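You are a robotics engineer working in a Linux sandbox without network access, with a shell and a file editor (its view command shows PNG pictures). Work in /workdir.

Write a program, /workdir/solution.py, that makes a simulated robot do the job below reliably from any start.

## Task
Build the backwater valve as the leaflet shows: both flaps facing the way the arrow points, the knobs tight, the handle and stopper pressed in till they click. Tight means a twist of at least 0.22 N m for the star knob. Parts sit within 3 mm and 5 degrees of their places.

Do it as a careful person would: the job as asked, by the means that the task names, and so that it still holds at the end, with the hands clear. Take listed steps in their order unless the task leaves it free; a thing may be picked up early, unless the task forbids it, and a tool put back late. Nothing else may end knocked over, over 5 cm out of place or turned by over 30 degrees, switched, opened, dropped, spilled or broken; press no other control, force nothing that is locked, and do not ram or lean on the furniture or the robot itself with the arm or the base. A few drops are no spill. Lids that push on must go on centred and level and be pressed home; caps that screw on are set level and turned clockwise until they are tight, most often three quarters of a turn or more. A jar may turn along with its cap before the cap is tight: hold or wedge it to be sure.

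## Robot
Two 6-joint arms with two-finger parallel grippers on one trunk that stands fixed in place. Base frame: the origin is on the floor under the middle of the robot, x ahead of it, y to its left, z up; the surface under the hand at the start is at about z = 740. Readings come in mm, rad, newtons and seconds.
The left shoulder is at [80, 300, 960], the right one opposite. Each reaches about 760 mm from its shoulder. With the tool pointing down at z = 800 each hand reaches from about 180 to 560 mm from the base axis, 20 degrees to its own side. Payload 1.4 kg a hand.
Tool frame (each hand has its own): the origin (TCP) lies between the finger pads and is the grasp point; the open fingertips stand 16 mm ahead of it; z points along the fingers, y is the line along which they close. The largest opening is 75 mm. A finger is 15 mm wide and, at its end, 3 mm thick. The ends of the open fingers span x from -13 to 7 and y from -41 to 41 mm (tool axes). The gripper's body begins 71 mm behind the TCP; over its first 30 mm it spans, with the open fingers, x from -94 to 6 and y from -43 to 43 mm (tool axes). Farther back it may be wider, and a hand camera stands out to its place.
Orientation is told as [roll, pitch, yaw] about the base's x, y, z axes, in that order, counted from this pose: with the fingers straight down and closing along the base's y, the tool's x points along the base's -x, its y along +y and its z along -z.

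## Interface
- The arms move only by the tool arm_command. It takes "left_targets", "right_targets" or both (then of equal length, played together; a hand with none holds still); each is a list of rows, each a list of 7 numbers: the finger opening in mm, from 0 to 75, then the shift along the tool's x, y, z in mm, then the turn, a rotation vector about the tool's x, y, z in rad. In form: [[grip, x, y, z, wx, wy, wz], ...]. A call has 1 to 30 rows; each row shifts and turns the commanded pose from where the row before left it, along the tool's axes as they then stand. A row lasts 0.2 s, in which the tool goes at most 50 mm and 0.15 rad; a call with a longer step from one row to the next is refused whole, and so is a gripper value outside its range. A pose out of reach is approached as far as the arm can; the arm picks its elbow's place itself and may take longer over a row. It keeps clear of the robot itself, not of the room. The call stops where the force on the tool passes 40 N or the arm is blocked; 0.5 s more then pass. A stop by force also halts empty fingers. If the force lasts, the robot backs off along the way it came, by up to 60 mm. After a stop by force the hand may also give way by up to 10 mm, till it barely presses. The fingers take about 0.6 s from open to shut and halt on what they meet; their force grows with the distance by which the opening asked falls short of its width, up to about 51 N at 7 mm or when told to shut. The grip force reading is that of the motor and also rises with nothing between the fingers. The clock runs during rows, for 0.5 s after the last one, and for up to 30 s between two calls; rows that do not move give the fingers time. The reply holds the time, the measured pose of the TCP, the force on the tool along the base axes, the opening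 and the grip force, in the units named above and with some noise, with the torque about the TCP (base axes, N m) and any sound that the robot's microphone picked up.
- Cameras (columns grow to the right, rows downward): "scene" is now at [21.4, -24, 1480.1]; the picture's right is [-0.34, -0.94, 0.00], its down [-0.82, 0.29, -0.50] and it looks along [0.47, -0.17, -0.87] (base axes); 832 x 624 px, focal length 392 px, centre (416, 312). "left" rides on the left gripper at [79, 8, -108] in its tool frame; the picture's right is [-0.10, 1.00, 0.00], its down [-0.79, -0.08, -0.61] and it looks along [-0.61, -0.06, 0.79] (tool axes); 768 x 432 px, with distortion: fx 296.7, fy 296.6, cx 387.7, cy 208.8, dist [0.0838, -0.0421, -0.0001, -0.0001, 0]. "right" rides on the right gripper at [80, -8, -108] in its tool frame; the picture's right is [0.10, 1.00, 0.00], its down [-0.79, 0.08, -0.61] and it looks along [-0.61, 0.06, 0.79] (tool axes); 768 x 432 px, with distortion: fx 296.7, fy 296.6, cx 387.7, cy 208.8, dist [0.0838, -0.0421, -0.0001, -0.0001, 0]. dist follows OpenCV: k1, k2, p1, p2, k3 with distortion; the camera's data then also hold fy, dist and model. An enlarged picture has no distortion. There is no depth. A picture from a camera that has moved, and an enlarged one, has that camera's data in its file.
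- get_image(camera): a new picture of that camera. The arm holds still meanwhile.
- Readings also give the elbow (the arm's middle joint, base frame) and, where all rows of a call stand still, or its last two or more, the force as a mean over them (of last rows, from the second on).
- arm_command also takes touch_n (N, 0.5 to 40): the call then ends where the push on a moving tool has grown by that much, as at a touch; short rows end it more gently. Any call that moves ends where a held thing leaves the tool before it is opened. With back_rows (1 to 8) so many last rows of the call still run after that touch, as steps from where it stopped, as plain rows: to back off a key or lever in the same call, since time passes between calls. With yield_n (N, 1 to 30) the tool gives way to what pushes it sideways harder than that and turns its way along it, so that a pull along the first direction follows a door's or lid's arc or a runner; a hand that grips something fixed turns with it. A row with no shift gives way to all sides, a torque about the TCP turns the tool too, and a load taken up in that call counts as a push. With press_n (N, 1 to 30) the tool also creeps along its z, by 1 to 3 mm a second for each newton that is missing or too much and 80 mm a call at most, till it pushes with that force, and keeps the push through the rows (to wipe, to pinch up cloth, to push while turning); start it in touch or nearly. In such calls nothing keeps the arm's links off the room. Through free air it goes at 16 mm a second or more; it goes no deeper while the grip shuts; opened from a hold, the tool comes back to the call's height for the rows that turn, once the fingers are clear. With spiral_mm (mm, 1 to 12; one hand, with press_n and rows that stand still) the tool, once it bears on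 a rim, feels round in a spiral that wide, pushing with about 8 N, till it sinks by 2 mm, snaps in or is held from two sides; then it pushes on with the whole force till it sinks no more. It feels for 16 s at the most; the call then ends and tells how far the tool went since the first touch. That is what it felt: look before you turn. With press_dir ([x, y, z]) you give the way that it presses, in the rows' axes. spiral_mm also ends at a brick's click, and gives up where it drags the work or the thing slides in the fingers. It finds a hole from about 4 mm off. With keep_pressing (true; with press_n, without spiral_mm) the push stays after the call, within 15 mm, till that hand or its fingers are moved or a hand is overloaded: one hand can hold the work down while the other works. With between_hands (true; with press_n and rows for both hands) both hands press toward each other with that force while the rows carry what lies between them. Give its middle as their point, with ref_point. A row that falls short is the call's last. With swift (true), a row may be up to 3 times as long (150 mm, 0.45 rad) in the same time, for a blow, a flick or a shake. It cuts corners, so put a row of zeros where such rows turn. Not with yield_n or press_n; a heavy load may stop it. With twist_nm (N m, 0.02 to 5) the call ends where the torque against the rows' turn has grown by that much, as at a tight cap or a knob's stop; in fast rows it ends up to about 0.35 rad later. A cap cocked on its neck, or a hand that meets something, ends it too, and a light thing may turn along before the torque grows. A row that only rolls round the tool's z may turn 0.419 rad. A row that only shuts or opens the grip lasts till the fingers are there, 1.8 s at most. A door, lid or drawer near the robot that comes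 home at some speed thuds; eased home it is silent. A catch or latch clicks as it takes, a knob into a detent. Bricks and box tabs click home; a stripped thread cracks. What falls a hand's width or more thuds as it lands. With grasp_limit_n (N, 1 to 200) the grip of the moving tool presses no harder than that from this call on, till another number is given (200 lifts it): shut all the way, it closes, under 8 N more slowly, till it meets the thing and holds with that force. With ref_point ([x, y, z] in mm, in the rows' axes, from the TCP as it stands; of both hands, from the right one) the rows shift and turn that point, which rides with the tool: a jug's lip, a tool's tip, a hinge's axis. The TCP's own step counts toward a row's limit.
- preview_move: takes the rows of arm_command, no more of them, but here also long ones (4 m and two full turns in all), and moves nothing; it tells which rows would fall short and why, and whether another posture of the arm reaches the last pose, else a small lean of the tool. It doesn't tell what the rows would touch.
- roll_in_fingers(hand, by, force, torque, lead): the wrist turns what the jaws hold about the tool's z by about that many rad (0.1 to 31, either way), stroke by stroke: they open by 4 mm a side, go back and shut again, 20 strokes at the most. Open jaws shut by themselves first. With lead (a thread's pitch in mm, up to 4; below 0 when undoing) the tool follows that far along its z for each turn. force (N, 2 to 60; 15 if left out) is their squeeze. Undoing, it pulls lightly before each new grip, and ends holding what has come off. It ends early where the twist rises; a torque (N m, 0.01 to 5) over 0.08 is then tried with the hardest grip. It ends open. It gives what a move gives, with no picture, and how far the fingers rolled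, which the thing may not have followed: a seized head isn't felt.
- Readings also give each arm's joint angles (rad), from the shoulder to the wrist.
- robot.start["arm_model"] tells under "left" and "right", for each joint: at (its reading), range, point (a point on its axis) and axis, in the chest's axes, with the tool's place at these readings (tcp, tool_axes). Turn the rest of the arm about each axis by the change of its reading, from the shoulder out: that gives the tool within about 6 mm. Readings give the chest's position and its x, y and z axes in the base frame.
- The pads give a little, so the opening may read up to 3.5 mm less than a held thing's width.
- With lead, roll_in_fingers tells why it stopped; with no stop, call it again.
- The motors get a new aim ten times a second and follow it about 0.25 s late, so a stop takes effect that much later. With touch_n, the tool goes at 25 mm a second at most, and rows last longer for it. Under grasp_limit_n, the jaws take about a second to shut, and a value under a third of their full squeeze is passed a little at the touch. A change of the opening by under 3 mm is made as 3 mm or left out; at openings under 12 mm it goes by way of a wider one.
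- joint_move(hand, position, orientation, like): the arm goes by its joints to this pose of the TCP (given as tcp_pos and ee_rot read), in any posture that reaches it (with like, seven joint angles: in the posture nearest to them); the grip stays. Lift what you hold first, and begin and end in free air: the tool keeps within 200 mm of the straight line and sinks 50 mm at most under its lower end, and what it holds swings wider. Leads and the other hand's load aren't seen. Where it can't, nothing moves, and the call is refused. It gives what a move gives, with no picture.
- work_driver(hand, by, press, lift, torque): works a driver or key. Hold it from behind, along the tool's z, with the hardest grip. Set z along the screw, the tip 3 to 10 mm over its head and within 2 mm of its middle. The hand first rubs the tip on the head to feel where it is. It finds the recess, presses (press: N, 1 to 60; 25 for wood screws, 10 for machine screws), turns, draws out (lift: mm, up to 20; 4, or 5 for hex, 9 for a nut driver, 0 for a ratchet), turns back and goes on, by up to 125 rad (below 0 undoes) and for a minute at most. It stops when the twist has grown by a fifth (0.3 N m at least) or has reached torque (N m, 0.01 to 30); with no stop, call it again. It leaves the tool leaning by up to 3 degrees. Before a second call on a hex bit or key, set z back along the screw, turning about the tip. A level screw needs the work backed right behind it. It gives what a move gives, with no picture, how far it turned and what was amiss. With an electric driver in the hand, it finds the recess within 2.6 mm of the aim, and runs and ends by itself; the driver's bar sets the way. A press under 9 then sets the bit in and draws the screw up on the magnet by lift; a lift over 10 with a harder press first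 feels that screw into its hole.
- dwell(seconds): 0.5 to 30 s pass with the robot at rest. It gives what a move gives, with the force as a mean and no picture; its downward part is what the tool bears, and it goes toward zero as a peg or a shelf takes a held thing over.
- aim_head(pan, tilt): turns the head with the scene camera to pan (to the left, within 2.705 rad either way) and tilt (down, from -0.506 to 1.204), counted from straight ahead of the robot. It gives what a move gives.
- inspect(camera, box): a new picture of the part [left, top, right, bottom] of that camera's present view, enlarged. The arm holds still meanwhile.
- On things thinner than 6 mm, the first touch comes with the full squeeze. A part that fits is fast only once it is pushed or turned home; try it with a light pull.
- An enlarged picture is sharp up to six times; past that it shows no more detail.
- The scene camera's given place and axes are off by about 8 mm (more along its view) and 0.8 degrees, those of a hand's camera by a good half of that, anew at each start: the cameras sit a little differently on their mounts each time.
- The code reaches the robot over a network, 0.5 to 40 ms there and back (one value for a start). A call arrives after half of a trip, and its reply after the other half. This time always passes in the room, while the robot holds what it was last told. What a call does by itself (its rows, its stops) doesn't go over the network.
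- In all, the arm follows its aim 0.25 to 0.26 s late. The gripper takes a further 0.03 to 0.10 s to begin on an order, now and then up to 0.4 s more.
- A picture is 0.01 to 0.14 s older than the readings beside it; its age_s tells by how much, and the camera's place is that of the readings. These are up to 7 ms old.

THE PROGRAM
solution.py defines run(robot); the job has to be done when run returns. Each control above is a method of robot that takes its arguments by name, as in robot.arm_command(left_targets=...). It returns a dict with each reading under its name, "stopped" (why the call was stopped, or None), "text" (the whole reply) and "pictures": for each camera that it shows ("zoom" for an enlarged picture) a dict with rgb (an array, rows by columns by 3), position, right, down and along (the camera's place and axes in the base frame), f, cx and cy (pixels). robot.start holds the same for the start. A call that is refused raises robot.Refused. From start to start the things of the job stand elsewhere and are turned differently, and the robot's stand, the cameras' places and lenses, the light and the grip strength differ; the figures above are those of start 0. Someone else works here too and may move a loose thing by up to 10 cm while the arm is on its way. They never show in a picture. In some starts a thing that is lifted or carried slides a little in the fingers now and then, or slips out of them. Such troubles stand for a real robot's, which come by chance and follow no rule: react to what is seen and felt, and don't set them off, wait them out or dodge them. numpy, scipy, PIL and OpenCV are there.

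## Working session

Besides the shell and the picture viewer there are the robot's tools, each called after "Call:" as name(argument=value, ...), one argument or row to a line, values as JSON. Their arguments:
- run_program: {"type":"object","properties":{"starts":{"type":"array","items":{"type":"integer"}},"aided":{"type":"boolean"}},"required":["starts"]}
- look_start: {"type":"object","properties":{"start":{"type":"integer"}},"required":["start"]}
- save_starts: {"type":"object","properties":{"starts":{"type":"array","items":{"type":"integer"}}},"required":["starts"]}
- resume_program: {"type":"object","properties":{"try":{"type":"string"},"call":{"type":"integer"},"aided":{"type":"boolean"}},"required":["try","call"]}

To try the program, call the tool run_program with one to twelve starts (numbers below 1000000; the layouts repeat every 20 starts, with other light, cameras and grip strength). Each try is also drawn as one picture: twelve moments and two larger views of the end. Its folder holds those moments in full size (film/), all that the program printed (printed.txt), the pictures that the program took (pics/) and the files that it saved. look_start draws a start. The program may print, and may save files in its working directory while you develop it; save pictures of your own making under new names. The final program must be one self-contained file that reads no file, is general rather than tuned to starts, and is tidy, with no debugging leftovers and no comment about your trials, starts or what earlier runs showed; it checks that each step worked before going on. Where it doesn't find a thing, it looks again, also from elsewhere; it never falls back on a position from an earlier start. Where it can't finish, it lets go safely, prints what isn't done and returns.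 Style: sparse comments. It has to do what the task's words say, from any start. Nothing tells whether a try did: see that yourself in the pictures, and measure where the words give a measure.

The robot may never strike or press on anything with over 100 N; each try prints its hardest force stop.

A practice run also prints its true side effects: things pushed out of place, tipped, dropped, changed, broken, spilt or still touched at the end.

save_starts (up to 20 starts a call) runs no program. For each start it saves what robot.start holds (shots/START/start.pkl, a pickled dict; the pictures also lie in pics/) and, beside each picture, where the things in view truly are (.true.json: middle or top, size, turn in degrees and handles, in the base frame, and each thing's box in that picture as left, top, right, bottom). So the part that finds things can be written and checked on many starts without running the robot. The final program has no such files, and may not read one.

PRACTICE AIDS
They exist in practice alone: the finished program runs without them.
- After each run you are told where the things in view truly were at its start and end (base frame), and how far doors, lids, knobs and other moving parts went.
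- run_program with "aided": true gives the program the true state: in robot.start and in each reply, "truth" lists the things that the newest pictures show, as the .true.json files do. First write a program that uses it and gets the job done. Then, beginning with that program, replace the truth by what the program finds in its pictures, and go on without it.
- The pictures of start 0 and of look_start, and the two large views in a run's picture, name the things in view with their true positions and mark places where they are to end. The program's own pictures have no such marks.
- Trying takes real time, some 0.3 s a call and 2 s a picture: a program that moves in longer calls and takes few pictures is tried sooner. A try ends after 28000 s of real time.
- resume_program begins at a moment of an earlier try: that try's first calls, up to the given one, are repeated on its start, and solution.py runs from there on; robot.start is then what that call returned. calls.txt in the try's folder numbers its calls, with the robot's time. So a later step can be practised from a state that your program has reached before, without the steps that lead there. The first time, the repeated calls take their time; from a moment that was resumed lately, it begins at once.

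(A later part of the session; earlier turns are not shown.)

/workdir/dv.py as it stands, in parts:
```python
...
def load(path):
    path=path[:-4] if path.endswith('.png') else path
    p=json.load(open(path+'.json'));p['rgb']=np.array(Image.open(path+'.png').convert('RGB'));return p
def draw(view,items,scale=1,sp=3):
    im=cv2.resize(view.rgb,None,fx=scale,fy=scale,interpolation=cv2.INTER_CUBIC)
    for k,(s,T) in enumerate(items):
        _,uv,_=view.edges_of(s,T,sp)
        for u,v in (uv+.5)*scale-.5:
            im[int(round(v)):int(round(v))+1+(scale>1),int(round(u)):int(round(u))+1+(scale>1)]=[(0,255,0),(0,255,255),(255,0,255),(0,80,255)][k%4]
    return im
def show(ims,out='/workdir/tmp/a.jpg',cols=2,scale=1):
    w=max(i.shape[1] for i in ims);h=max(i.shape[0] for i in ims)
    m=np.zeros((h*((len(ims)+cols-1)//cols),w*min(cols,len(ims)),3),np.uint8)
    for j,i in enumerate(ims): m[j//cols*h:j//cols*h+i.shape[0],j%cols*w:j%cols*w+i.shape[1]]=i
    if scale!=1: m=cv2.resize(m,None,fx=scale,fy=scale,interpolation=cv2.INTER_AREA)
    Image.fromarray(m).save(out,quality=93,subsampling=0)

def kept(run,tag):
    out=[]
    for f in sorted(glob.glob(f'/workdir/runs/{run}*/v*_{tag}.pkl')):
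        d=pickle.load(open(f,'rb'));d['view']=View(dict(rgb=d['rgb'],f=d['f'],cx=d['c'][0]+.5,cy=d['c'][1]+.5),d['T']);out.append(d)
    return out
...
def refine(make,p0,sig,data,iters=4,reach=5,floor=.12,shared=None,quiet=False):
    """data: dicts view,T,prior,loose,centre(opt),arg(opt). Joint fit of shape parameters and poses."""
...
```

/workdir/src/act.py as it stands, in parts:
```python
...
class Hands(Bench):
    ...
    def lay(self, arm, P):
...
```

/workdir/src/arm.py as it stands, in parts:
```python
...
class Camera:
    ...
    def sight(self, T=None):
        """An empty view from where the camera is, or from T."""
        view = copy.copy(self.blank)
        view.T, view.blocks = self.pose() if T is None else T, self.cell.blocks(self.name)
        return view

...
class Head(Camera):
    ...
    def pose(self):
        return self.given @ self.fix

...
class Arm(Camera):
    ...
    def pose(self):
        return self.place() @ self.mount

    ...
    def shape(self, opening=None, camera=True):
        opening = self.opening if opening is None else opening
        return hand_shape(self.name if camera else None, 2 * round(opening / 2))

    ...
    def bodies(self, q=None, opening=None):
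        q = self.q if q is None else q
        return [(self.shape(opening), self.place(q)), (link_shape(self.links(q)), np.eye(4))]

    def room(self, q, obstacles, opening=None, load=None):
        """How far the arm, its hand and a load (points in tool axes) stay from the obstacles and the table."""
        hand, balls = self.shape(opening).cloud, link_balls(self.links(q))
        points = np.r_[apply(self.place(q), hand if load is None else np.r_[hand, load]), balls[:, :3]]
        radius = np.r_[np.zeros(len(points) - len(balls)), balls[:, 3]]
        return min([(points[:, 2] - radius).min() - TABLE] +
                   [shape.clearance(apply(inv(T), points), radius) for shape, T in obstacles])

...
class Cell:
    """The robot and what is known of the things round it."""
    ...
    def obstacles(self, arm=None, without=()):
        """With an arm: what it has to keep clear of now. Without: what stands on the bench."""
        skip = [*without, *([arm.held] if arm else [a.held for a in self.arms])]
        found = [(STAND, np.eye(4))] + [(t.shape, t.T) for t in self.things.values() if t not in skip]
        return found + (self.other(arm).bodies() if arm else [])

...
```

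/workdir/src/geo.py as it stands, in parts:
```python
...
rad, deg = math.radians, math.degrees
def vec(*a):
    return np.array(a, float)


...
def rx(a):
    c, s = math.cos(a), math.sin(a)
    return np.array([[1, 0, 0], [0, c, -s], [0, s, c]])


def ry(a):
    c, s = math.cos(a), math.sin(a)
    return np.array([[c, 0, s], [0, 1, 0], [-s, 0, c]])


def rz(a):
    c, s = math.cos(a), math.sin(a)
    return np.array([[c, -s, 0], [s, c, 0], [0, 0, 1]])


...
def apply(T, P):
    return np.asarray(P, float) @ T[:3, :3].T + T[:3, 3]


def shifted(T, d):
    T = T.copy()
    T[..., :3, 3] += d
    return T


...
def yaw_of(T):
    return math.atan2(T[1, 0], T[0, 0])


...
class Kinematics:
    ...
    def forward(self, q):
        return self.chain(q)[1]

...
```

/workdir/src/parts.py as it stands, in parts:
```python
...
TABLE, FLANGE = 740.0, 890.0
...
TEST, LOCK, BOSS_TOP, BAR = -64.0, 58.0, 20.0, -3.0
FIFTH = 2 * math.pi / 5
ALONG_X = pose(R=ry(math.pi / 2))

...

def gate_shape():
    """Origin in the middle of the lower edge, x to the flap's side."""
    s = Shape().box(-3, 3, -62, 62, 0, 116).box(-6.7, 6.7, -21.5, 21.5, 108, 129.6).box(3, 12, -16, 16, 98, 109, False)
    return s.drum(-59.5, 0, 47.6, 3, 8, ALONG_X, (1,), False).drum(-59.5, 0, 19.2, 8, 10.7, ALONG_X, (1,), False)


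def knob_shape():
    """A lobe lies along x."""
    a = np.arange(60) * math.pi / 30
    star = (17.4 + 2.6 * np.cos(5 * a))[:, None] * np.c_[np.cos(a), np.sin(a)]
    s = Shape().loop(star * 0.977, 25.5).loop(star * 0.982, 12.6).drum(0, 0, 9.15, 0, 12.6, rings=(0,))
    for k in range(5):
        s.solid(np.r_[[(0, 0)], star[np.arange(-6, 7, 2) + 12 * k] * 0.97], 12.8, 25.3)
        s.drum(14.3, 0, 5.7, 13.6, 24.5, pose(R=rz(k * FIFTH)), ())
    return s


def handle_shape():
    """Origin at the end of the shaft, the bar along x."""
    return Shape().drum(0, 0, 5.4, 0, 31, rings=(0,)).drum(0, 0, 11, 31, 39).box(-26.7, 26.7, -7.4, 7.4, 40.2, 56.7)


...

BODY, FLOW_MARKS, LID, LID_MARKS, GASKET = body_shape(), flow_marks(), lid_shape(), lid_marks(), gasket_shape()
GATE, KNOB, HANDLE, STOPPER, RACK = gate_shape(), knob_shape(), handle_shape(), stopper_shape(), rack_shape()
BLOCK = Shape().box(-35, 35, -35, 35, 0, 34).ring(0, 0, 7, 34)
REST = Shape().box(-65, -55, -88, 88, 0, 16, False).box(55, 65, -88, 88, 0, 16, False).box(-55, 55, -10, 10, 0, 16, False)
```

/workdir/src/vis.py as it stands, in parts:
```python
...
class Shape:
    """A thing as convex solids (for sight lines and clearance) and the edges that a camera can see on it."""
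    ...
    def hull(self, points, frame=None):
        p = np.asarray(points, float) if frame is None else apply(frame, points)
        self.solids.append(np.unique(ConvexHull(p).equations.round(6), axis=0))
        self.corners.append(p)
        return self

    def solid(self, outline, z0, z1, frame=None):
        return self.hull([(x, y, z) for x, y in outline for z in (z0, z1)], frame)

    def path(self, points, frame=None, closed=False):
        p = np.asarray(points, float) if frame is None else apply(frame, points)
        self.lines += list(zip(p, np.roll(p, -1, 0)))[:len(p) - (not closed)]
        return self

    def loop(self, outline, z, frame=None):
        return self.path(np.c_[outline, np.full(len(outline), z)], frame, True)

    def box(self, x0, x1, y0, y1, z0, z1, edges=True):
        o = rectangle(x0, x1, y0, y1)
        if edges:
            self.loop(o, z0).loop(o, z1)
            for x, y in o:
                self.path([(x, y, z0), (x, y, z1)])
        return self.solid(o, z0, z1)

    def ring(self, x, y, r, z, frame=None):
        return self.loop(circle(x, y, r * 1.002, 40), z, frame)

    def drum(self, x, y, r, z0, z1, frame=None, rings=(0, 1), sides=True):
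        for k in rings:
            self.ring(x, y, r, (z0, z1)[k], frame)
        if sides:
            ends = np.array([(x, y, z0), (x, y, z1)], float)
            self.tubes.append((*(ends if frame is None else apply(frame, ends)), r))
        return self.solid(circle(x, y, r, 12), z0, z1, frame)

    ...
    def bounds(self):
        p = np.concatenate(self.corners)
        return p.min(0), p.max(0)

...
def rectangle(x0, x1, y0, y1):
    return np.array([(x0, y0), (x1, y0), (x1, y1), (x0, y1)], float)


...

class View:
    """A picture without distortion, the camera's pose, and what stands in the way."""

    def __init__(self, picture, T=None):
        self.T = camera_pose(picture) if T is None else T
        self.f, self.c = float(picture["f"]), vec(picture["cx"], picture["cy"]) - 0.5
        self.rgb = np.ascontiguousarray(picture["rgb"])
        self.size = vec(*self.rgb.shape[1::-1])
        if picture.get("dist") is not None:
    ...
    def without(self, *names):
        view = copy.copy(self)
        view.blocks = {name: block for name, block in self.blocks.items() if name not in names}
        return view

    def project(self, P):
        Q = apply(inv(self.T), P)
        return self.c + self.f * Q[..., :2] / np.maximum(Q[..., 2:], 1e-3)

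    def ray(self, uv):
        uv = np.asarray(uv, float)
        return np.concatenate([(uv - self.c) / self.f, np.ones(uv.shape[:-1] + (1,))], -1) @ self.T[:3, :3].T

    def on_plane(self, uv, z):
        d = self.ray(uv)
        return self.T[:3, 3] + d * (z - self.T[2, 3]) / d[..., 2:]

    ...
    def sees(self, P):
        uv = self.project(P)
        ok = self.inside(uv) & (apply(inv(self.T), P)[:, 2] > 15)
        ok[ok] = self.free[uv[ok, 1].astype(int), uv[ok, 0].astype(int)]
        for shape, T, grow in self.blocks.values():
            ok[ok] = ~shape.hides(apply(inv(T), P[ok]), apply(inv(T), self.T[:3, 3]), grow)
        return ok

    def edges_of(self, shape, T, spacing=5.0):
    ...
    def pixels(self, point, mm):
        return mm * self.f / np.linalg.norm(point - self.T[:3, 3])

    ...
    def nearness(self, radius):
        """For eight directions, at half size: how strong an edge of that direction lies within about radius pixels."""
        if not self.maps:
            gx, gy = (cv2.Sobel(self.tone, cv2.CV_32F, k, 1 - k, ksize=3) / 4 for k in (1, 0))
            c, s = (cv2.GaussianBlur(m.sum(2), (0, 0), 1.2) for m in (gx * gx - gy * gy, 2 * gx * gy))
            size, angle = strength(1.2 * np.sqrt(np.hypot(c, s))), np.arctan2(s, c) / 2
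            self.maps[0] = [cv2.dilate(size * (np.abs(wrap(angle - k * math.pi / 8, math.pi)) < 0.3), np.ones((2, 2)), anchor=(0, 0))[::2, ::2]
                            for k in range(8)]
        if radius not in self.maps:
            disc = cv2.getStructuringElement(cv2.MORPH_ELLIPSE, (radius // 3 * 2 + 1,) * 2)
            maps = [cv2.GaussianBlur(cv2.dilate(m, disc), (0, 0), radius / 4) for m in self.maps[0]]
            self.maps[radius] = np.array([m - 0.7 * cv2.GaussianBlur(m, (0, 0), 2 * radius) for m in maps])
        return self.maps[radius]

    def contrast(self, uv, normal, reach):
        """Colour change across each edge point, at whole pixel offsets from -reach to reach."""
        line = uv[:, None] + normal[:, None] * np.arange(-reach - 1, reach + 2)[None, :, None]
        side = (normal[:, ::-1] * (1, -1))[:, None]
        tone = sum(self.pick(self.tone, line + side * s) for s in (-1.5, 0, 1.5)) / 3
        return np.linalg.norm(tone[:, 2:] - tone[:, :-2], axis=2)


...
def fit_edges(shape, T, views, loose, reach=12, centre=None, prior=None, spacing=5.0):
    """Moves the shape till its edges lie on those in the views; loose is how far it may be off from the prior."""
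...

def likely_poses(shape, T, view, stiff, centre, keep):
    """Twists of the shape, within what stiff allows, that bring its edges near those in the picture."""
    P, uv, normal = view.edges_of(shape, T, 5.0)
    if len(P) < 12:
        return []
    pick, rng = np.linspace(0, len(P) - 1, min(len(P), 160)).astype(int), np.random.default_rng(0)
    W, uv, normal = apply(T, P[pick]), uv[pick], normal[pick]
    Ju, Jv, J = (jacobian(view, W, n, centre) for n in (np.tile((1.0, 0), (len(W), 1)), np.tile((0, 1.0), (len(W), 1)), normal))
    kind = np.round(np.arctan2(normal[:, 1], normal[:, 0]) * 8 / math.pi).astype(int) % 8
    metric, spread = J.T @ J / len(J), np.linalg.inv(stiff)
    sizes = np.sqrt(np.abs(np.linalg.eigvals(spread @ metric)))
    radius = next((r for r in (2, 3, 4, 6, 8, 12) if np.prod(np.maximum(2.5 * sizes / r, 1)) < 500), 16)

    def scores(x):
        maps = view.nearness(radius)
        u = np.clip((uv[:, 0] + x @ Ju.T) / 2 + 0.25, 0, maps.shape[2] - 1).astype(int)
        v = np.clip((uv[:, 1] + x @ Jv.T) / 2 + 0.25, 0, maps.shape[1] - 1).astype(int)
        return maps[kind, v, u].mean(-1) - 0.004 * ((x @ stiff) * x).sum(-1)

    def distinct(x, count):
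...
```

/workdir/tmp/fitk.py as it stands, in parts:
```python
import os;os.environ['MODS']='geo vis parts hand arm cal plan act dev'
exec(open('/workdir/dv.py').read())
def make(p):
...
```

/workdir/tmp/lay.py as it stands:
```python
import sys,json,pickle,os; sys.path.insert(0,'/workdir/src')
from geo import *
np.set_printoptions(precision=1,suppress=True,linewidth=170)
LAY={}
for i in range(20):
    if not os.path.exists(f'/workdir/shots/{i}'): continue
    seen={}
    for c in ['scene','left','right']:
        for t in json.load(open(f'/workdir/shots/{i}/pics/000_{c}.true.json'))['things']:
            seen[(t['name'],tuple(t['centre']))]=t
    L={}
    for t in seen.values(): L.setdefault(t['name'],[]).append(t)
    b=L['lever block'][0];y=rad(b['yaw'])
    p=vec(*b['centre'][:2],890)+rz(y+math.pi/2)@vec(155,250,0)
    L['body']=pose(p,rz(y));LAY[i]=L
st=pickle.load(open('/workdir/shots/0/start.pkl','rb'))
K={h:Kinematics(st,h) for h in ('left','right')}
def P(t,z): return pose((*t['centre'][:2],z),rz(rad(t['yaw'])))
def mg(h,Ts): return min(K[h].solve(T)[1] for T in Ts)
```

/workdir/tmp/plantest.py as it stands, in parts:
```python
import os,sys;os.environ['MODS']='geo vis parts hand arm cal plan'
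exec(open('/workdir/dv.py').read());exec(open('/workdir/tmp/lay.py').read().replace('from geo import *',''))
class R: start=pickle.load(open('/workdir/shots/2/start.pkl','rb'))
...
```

```bash
cd /workdir && cp -r src src_ctx3 && python3 - <<'E'
import re
def sub(path, old, new, count=1):
    s=open(path).read()
    assert old in s, (path, old[:60])
    open(path,'w').write(s.replace(old,new,count))
v='src/vis.py'
sub(v,'''        if not self.maps:
            gx''','''        if 0 not in self.maps:
            gx''')
sub(v,'''    def contrast(self, uv''','''    def colour(self, name):
        if name not in self.maps:
            self.maps.update(colour_masks(self.rgb))
        return self.maps[name]

    def share(self, shape, T, colour):
        """How much of the shape is in sight, and how much of that has this colour."""
        W = apply(T, shape.cloud)
        seen = self.sees(W)
        u, v = self.project(W[seen]).round().astype(int).T
        return seen.mean(), cv2.dilate(self.colour(colour).astype(np.uint8), np.ones((5, 5)))[v, u].sum() / max(len(u), 1)

    def floor(self, z):
        """Where every fourth pixel meets this level, and whether nothing known hides that point."""
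        uv = np.stack(np.meshgrid(*(np.arange(1.5, n, 4) for n in self.size)), -1)
        W, seen = self.on_plane(uv, z), self.ray(uv)[..., 2] < -0.05
        seen[seen] = self.sees(W[seen])
        return W, seen

    def whole(self, mask):
        return cv2.resize(mask.astype(np.uint8), None, fx=4, fy=4, interpolation=cv2.INTER_NEAREST)[:int(self.size[1]), :int(self.size[0])] > 0

    def contrast(self, uv''')
sub(v,'''class View:''','''def colour_masks(rgb):
    """The parts' colours, told against the wood of the bench."""
    c, wood = np.log(cv2.GaussianBlur(rgb.astype(np.float32), (0, 0), 0.8) + 12), vec(0.18, 0.34, 5.4)
    tint = np.stack([c[..., 0] - c[..., 1], c[..., 1] - c[..., 2], c.max(2)], -1)
    near = (np.abs(tint - wood) < (0.13, 0.17, 0.3)).all(2)
    redder, yellower, lighter = np.moveaxis(tint - (np.median(tint[near], 0) if near.mean() > 0.02 else wood), 2, 0)
    wood = (np.abs(redder) < 0.12) & (np.abs(yellower) < 0.15) & (lighter > -0.45)
    return {"wood": wood, "other": ~wood,
            "dark": (redder < 0.25) & (lighter < -0.55) & (yellower < np.clip(-0.4 - 0.55 * lighter, -0.1, 0.3)),
            "red": (redder > 0.4) & (yellower < 0.45 * redder - 0.22) & (lighter > -1.1),
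            "orange": (redder > 0.12) & (yellower > -0.25) & (yellower < redder + 0.3) & ((lighter > -0.35) | (redder > 0.45)),
            "yellow": (yellower > np.maximum(0.3, 2 * redder + 0.2)) & (lighter > -0.8),
            "white": (yellower < -0.13) & (redder < 0.02) & (lighter > -0.4)}


def patches(mask, opening=3):
    """The pixels of each connected patch."""
    labels = ndimage.label(cv2.morphologyEx(mask.astype(np.uint8), cv2.MORPH_OPEN, np.ones((opening, opening))))[0]
    return [(np.argwhere(labels[box] == k + 1) + [s.start for s in box])[:, ::-1] for k, box in enumerate(ndimage.find_objects(labels))]


class View:''')
sub(v,'''    kind = np.round(np.arctan2(normal[:, 1], normal[:, 0]) * 8 / math.pi).astype(int) % 8
    metric''','''    metric''')
sub(v,'''        maps = view.nearness(radius)
        u = np.clip((uv[:, 0] + x @ Ju.T) / 2 + 0.25, 0, maps.shape[2] - 1).astype(int)
        v = np.clip((uv[:, 1] + x @ Jv.T) / 2 + 0.25, 0, maps.shape[1] - 1).astype(int)
        return maps[kind, v, u].mean(-1) - 0.004 * ((x @ stiff) * x).sum(-1)
''','''        return edge_score(view.nearness(radius), uv[:, 0] + x @ Ju.T, uv[:, 1] + x @ Jv.T, normal) - 0.004 * ((x @ stiff) * x).sum(-1)
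''')
sub(v,'''def likely_poses(''','''def edge_score(maps, u, v, normal):
    direction = np.round(np.arctan2(normal[:, 1], normal[:, 0]) * 8 / math.pi).astype(int) % 8
    u, v = (np.clip(c / 2 + 0.25, 0, n - 1).astype(int) for c, n in ((u, maps.shape[2]), (v, maps.shape[1])))
    return maps[direction, v, u].mean(-1)


def likely_poses(''')
open(v,'a').write('''

def sweep(shape, rests, view, seen, centre, radius, keep=5):
    """Tries a shape's rests at all turns and places within the radius, against the pixels seen; returns the best fits."""
    size, scale = np.linalg.norm((shape.bounds[1] - shape.bounds[0])[:2]) / 2, view.pixels(centre, 1.0)
    reach = next((r for r in (2, 3, 4, 6, 8, 12) if 11 * r > max(radius, 0.8 * size) * scale), 16)
    step, bare = reach / scale, view.without(*view.blocks)
    grid = vec(*itertools.product(range(-30, 31), range(-30, 31), [0])) * step
    grid, maps, found = grid[np.linalg.norm(grid, axis=1) <= radius + step / 2], view.nearness(reach) * seen[::2, ::2], []
    for rest, period in rests:
        for yaw in np.linspace(0, period, math.ceil(period * size / step / 1.2), endpoint=False) if period else [0]:
            T = pose(centre * (1, 1, 0), rz(yaw)) @ rest
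            P, _, normal = bare.edges_of(shape, T, 3.0)
            if len(P) > 11:
                some = np.linspace(0, len(P) - 1, min(len(P), 120)).astype(int)
                score = edge_score(maps, *np.moveaxis(view.project(apply(T, P[some]) + grid[:, None]), 2, 0), normal[some])
                found.append((score.max(), shifted(T, grid[score.argmax()])))
    chosen, corners, middle = [], np.concatenate(shape.corners), sum(shape.bounds) / 2
    for _, T in sorted(found, key=lambda f: -f[0]):
        if len(chosen) < keep and all(np.abs(apply(T, corners) - apply(other, corners)).max() > 2.5 * step for other in chosen):
            chosen.append(T)
    fits = [fit_edges(shape, T, [view], [10, 10, 2, 0.01, 0.01, 0.1], min(12, 2 * reach), apply(T, middle), spacing=3) for T in chosen]
    return sorted(fits, key=lambda fit: -fit.support)
''')
p='src/parts.py'
s=open(p).read()
a=s.index('def gate_shape');b=s.index('def handle_shape')
s=s[:a]+'''def gate_shape():
    """Origin in the middle of the lower edge, x to the flap's side."""
    plate = [(0, -59.2), (0, 59.2), (-3, 62.2), (-116.7, 62.2), (-116.7, -62.2), (-3, -62.2)]
    s = Shape().loop(plate, -3, ALONG_X).loop(plate, 3, ALONG_X).solid(plate, -3, 3, ALONG_X).ring(-56, 0, 44, -3, ALONG_X)
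    s.box(-6.3, 6.3, -21.7, 21.7, 111.4, 130.3).box(3, 11.5, -15.8, 15.8, 99.6, 108.9, False)
    s.loop(rectangle(-108.9, -99.6, -15.8, 15.8), 11.5, ALONG_X)
    return s.drum(-58, 0, 48.5, 3, 6.6, ALONG_X, (1,), False).drum(-58, 0, 19.8, 6.6, 9.6, ALONG_X, (1,), False)


def knob_shape():
    """A lobe lies along x."""
    a = np.arange(60) * math.pi / 30
    star = (16.8 + 2.45 * np.cos(5 * a))[:, None] * np.c_[np.cos(a), np.sin(a)]
    s = Shape().loop(star * 1.005, 25.1).loop(star * 0.99, 12.35).drum(0, 0, 8.85, 0, 12.35, rings=(0,))
    for k in range(5):
        s.solid(np.r_[[(0, 0)], star[np.arange(-6, 7, 2) + 12 * k] * 0.98], 12.5, 24.9)
        s.drum(LOBE_AT, 0, LOBE, 13.4, 24.1, pose(R=rz(k * FIFTH)), ())
    return s


'''+s[b:]
s=s.replace("FIFTH = 2 * math.pi / 5\n","FIFTH, LOBE_AT, LOBE = 2 * math.pi / 5, 14.15, 5.5\n")
s=s.replace('''BODY, FLOW_MARKS, LID''','''def leaflet_shape():
    board = [(-210, -96, 0), (210, -96, 0), (210, 38, 265), (-210, 38, 265)]
    return Shape().path(board, closed=True).hull(board + [(-210, 97, 0), (210, 97, 0)])


BODY, FLOW_MARKS, LID''')
s=s.replace("BLOCK = Shape()","LEAFLET, BLOCK = leaflet_shape(), Shape()")
s+='''
# A rest is a way of lying on the bench, with the turn after which it looks the same; marks tell like ends apart.
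Sort = collections.namedtuple("Sort", "shape colour area rests marks")


def rest(shape, period, R=np.eye(3), level=TABLE):
    middle, lowest = R @ sum(shape.bounds) / 2, (np.concatenate(shape.corners) @ R[2]).min()
    return pose((-middle[0], -middle[1], level - lowest), R), rad(period)


def tipped(shape, *tilts):
    return [rest(shape, 360, ry(-rad(tilt))) for tilt in tilts]


GATE_SORT = Sort(GATE, "other", 14000, [rest(GATE, 360, level=TABLE + 10)] + tipped(GATE, 88, -93), GATE)
KNOB_SORT = Sort(KNOB, "dark", 1100, [rest(KNOB, 72), rest(KNOB, 72, rx(math.pi))] + tipped(KNOB, 59, 90), None)
KNOBS = [f"knob {k + 1}" for k in range(4)]
BODY_SORT = Sort(BODY, "orange", 60000, [(pose((0, 0, FLANGE)), 2 * math.pi)], FLOW_MARKS)
SORTS = {
    "leaflet": Sort(LEAFLET, "white", 90000, [rest(LEAFLET, 360)], None),
    "lid": Sort(LID, "orange", 36000, [rest(LID, 360)], LID_MARKS),
    "gasket": Sort(GASKET, "dark", 17000, [rest(GASKET, 180, level=TABLE + 16), rest(GASKET, 180)], None),
    "steel gate": GATE_SORT,
    "black gate": GATE_SORT,
    **{name: KNOB_SORT for name in KNOBS},
    "handle": Sort(HANDLE, "red", 1200, [rest(HANDLE, 360, rx(rad(98))), rest(HANDLE, 180), rest(HANDLE, 180, rx(math.pi))], None),
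    "stopper": Sort(STOPPER, "yellow", 1000, [rest(STOPPER, 0), rest(STOPPER, 0, rx(math.pi))] + tipped(STOPPER, 64, 106), None),
    "block": Sort(BLOCK, "other", 500, [rest(BLOCK, 90)], None),
}
'''
open(p,'w').write(s)
E
cat > tmp/t.py <<'E'
exec(open('/workdir/dv.py').read());exec(open('/workdir/tmp/lay.py').read().replace('from geo import *',''))
D=kept('006','wide');data=[]
def make(p):
    w,y0,y1,h=p;board=[(-w,y0,0),(w,y0,0),(w,y1,h),(-w,y1,h)]
    return Shape().path(board,closed=True).hull(board+[(-w,97,0),(w,97,0)])
ims=[]
for d,i in zip(D,(0,13,14,15,4,5)):
    v=d['view'];W,seen=v.floor(TABLE);seen=v.whole(seen);t0=time.time()
    for px in patches(v.colour('white')):
        P=v.on_plane(px,TABLE+130);c=(P.min(0)+P.max(0))/2;area=len(px)/v.pixels(c,1)**2
        if area>20000 and np.linalg.norm(c[:2]-LAY[i]['body'][:2,3])<600:
            f=sweep(LEAFLET,SORTS['leaflet'].rests,v,seen,c,150);print(i,area,c,[round(x.support,2) for x in f],f[0].T[:3,3],deg(yaw_of(f[0].T)),[t['centre'] for t in LAY[i].get('backwater valve leaflet',[])],time.time()-t0)
            ims.append(draw(v,[(LEAFLET,f[0].T)]))
            if i!=15: data.append(dict(view=v,T=f[0].T,prior=f[0].T,loose=[20,20,5,.015,.015,.1]))
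refine(make,[210,-96,38,265],[1,.1,30,1],data,4,8)
show(ims,cols=3,scale=.6)
E
python3 tmp/t.py
```

```text
14 145083.32690771873 [817.7 -91.2 870. ] [0.96, 0.69, 0.63, 0.63, 0.51] [972.9 -53.7 740.4] 90.30610119170547 [[770.0, -83.0, 873.0]] 0.2812955379486084
15 192670.10722216932 [  396.9 -1005.    870. ] [0.69, 0.63, 0.63, 0.56, 0.44] [  407.9 -1101.6   739.7] 41.43196250280738 [[381.0, -843.0, 873.0]] 0.2708423137664795
4 97362.66255094444 [745.8 846.2 870. ] [0.51, 0.47, 0.41, 0.4, 0.3] [683.1 759.8 740.4] -137.6308732767749 [[845.0, 381.0, 873.0]] 0.23999452590942383
4 67301.07089297353 [930.2 315.4 870. ] [0.63, 0.47, 0.44, 0.42, 0.35] [844.5 394.  741.9] -55.07763038340271 [[845.0, 381.0, 873.0]] 0.36580705642700195
4 27817.390395198632 [251.1 440.8 870. ] [0.47, 0.46, 0.39, 0.35, 0.3] [342.1 509.3 740.1] -149.90650075076442 [[845.0, 381.0, 873.0]] 0.5145268440246582
mad 0.45 support [1.  0.5 0.7 0.5] 
 p [210.4 -96.   39.3 265. ] 
 sd [0.9 0.1 3.3 1. ]
```

View /workdir/tmp/a.jpg

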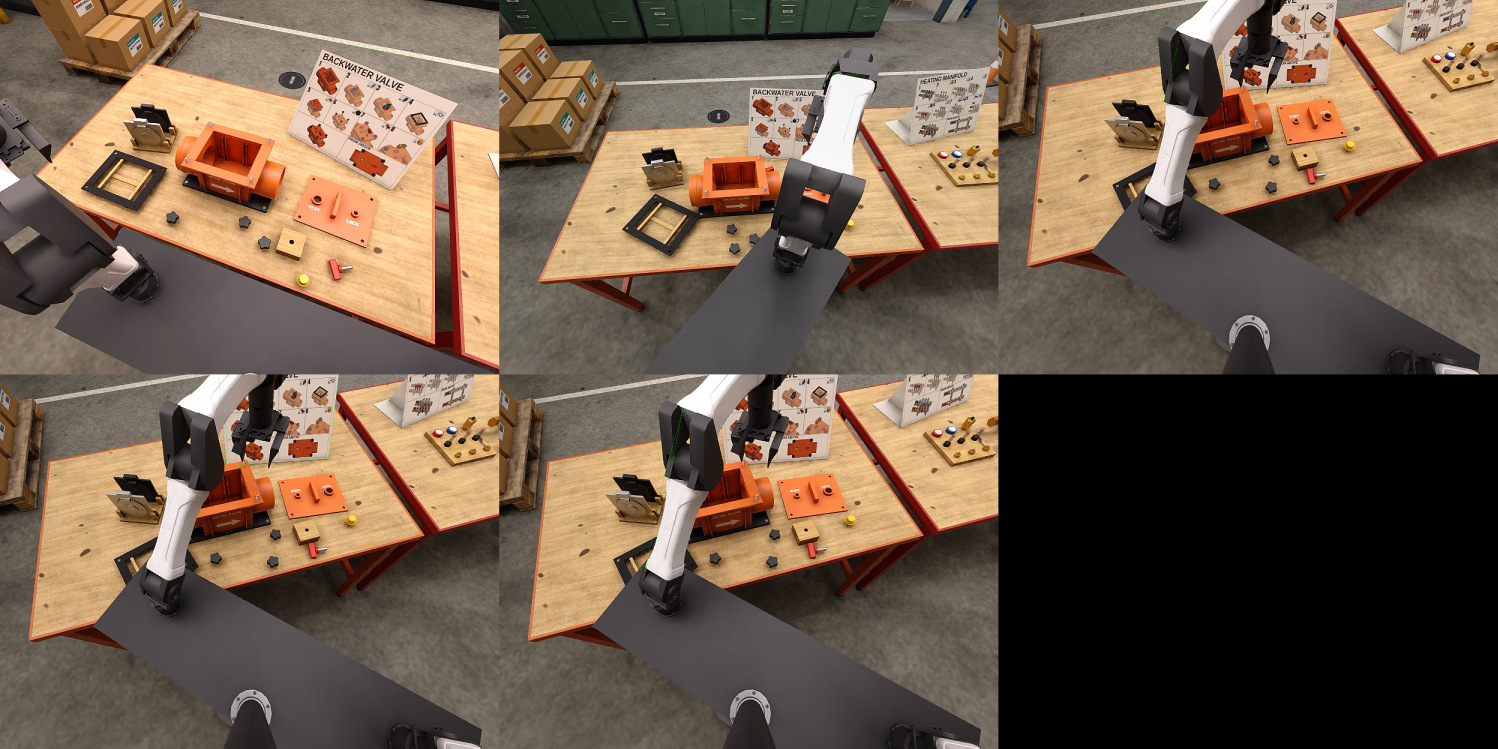

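```bash
cd /workdir && cat runs/006_start4/printed.txt | tail; cat runs/006_start4/calls.txt; cat > tmp/t.py <<'E'
exec(open('/workdir/dv.py').read());exec(open('/workdir/tmp/lay.py').read().replace('from geo import *',''))
D=kept('006','wide')
for d in D: print(d['q'],d['head'])
class R: pass
for i in (0,4,13,14,15,2):
    R.start=pickle.load(open(f'/workdir/shots/{i}/start.pkl','rb'));c=Cell(R);B=LAY[i]['body']
    cells=apply(B,[(x,y,-140) for x in range(-560,561,30) for y in range(-240,300,30)]);arm=min(c.arms,key=lambda a:np.linalg.norm(a.kin.base[:2]-B[:2,3]))
    print(i,arm.name,arm.q,len(cells))
    for sh,el,pi in ((-0.3,1.7,1.2),(-1.0,2.3,1.3),(0.5,0.9,1.2),(-1.3,2.7,1.0)):
        o=[]
        for h in (-1.2,-.8,0,0.8,1.2,1.6,2.0,2.3,2.55):
            q=vec(-h*arm.kin.sign,sh,el,pi,0,0);v=c.head.sight();v.blocks={k:(s,T,10) for k,(s,T) in enumerate(arm.bodies(q))}
            o.append((~v.sees(cells)).sum())
        print('   ',sh,arm.kin.forward(vec(0,sh,el,pi,0,0))[:3,3]-arm.kin.base*(1,1,0),*o,'room',round(arm.room(q,c.obstacles(arm))))
E
python3 tmp/t.py
```

```text
1 1.1 s arm_command
2 2.7 s arm_command
3 4.4 s arm_command
4 8.3 s arm_command
5 8.4 s get_image
[array([ 1.2, -0.3,  1.7,  1.2, -0. , -0. ]), array([-1.2, -0.3,  1.7,  1.2, -0. , -0. ])] (-0.342, 1.052)
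[array([ 1.2, -0.3,  1.7,  1.2,  0. ,  0. ]), array([-1.2, -0.3,  1.7,  1.2, -0. , -0. ])] (0.803, 0.906)
[array([ 1.2, -0.3,  1.7,  1.2,  0. ,  0. ]), array([-1.2, -0.3,  1.7,  1.2,  0. ,  0. ])] (0.361, 1.016)
[array([ 1.2, -0.3,  1.7,  1.2,  0. ,  0. ]), array([-1.2, -0.3,  1.7,  1.2, -0. , -0. ])] (-0.88, 0.908)
[array([-0. ,  0.7,  0.9,  1.4, -0. , -0.2]), array([-1.2, -0.3,  1.7,  1.2,  0. ,  0. ])] (0.529, 1.126)
[array([ 1.2, -0.3,  1.7,  1.2, -0. , -0. ]), array([-1.2, -0.3,  1.7,  1.2,  0. ,  0. ])] (-0.086, 1.014)
0 right [0.  0.1 2.1 0.9 0.  0. ] 684
    -0.3 [ 259.4    0.  1084.3] 523 467 219 50 30 46 68 85 95 room 60
    -1.0 [104.1   0.  997.3] 74 110 132 80 42 55 120 171 195 room 60
    0.5 [ 464.     0.  1063.8] 363 325 221 71 32 4 0 0 0 room 60
    -1.3 [126.7   0.  924.4] 15 37 63 45 22 7 59 102 121 room -7
4 left [-0.2  0.9  0.9  1.3  0.  -0.2] 684
    -0.3 [ 259.4    0.  1084.3] 516 544 251 178 176 186 196 205 211 room 60
    -1.0 [104.    0.  997.3] 236 277 286 222 184 208 275 344 366 room 60
    0.5 [ 464.     0.  1063.8] 336 422 161 144 143 128 100 84 72 room 60
    -1.3 [126.7   0.  924.4] 160 174 187 151 130 137 177 228 251 room -7
13 left [ 0.   0.9  0.9  1.3 -0.   0. ] 684
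    -0.3 [ 259.4    0.  1084.4] 578 599 342 239 219 230 241 267 285 room 60
    -1.0 [104.1   0.  997.4] 277 322 338 262 216 245 315 381 408 room 60
    0.5 [ 464.     0.  1063.9] 227 349 168 141 165 166 144 117 102 room 60
    -1.3 [126.7   0.  924.5] 177 187 169 132 116 133 170 214 232 room -7
14 left [ 1.1  0.4  1.7  1.  -0.   1.1] 684
    -0.3 [ 259.4    0.  1084.4] 480 434 186 25 19 34 55 69 75 room 60
    -1.0 [104.1   0.  997.4] 62 100 118 69 31 44 110 159 180 room 60
    0.5 [ 464.     0.  1063.9] 394 321 193 51 22 2 0 0 0 room 60
    -1.3 [126.8   0.  924.5] 14 35 61 44 22 5 55 99 118 room -7
15 right [-1.1  0.4  1.7  1.   0.  -1.1] 684
    -0.3 [ 259.4    0.  1084.5] 582 599 327 230 214 219 232 263 275 room 60
    -1.0 [104.    0.  997.5] 272 312 327 254 210 239 308 377 398 room 60
    0.5 [ 463.9    0.  1064. ] 233 352 164 140 161 158 133 111 93 room 60
    -1.3 [126.7   0.  924.6] 171 180 172 132 115 135 172 217 233 room -7
2 right [ 0.   0.5  1.6  1.   0.  -0. ] 684
    -0.3 [ 259.4    0.  1084.4] 207 289 51 0 0 0 0 1 1 room 60
    -1.0 [104.1   0.  997.4] 5 19 30 0 0 0 20 63 85 room 60
    0.5 [ 464.     0.  1063.9] 502 374 33 0 0 0 0 0 0 room 60
    -1.3 [126.7   0.  924.5] 0 6 17 1 0 0 4 37 61 room -7
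```

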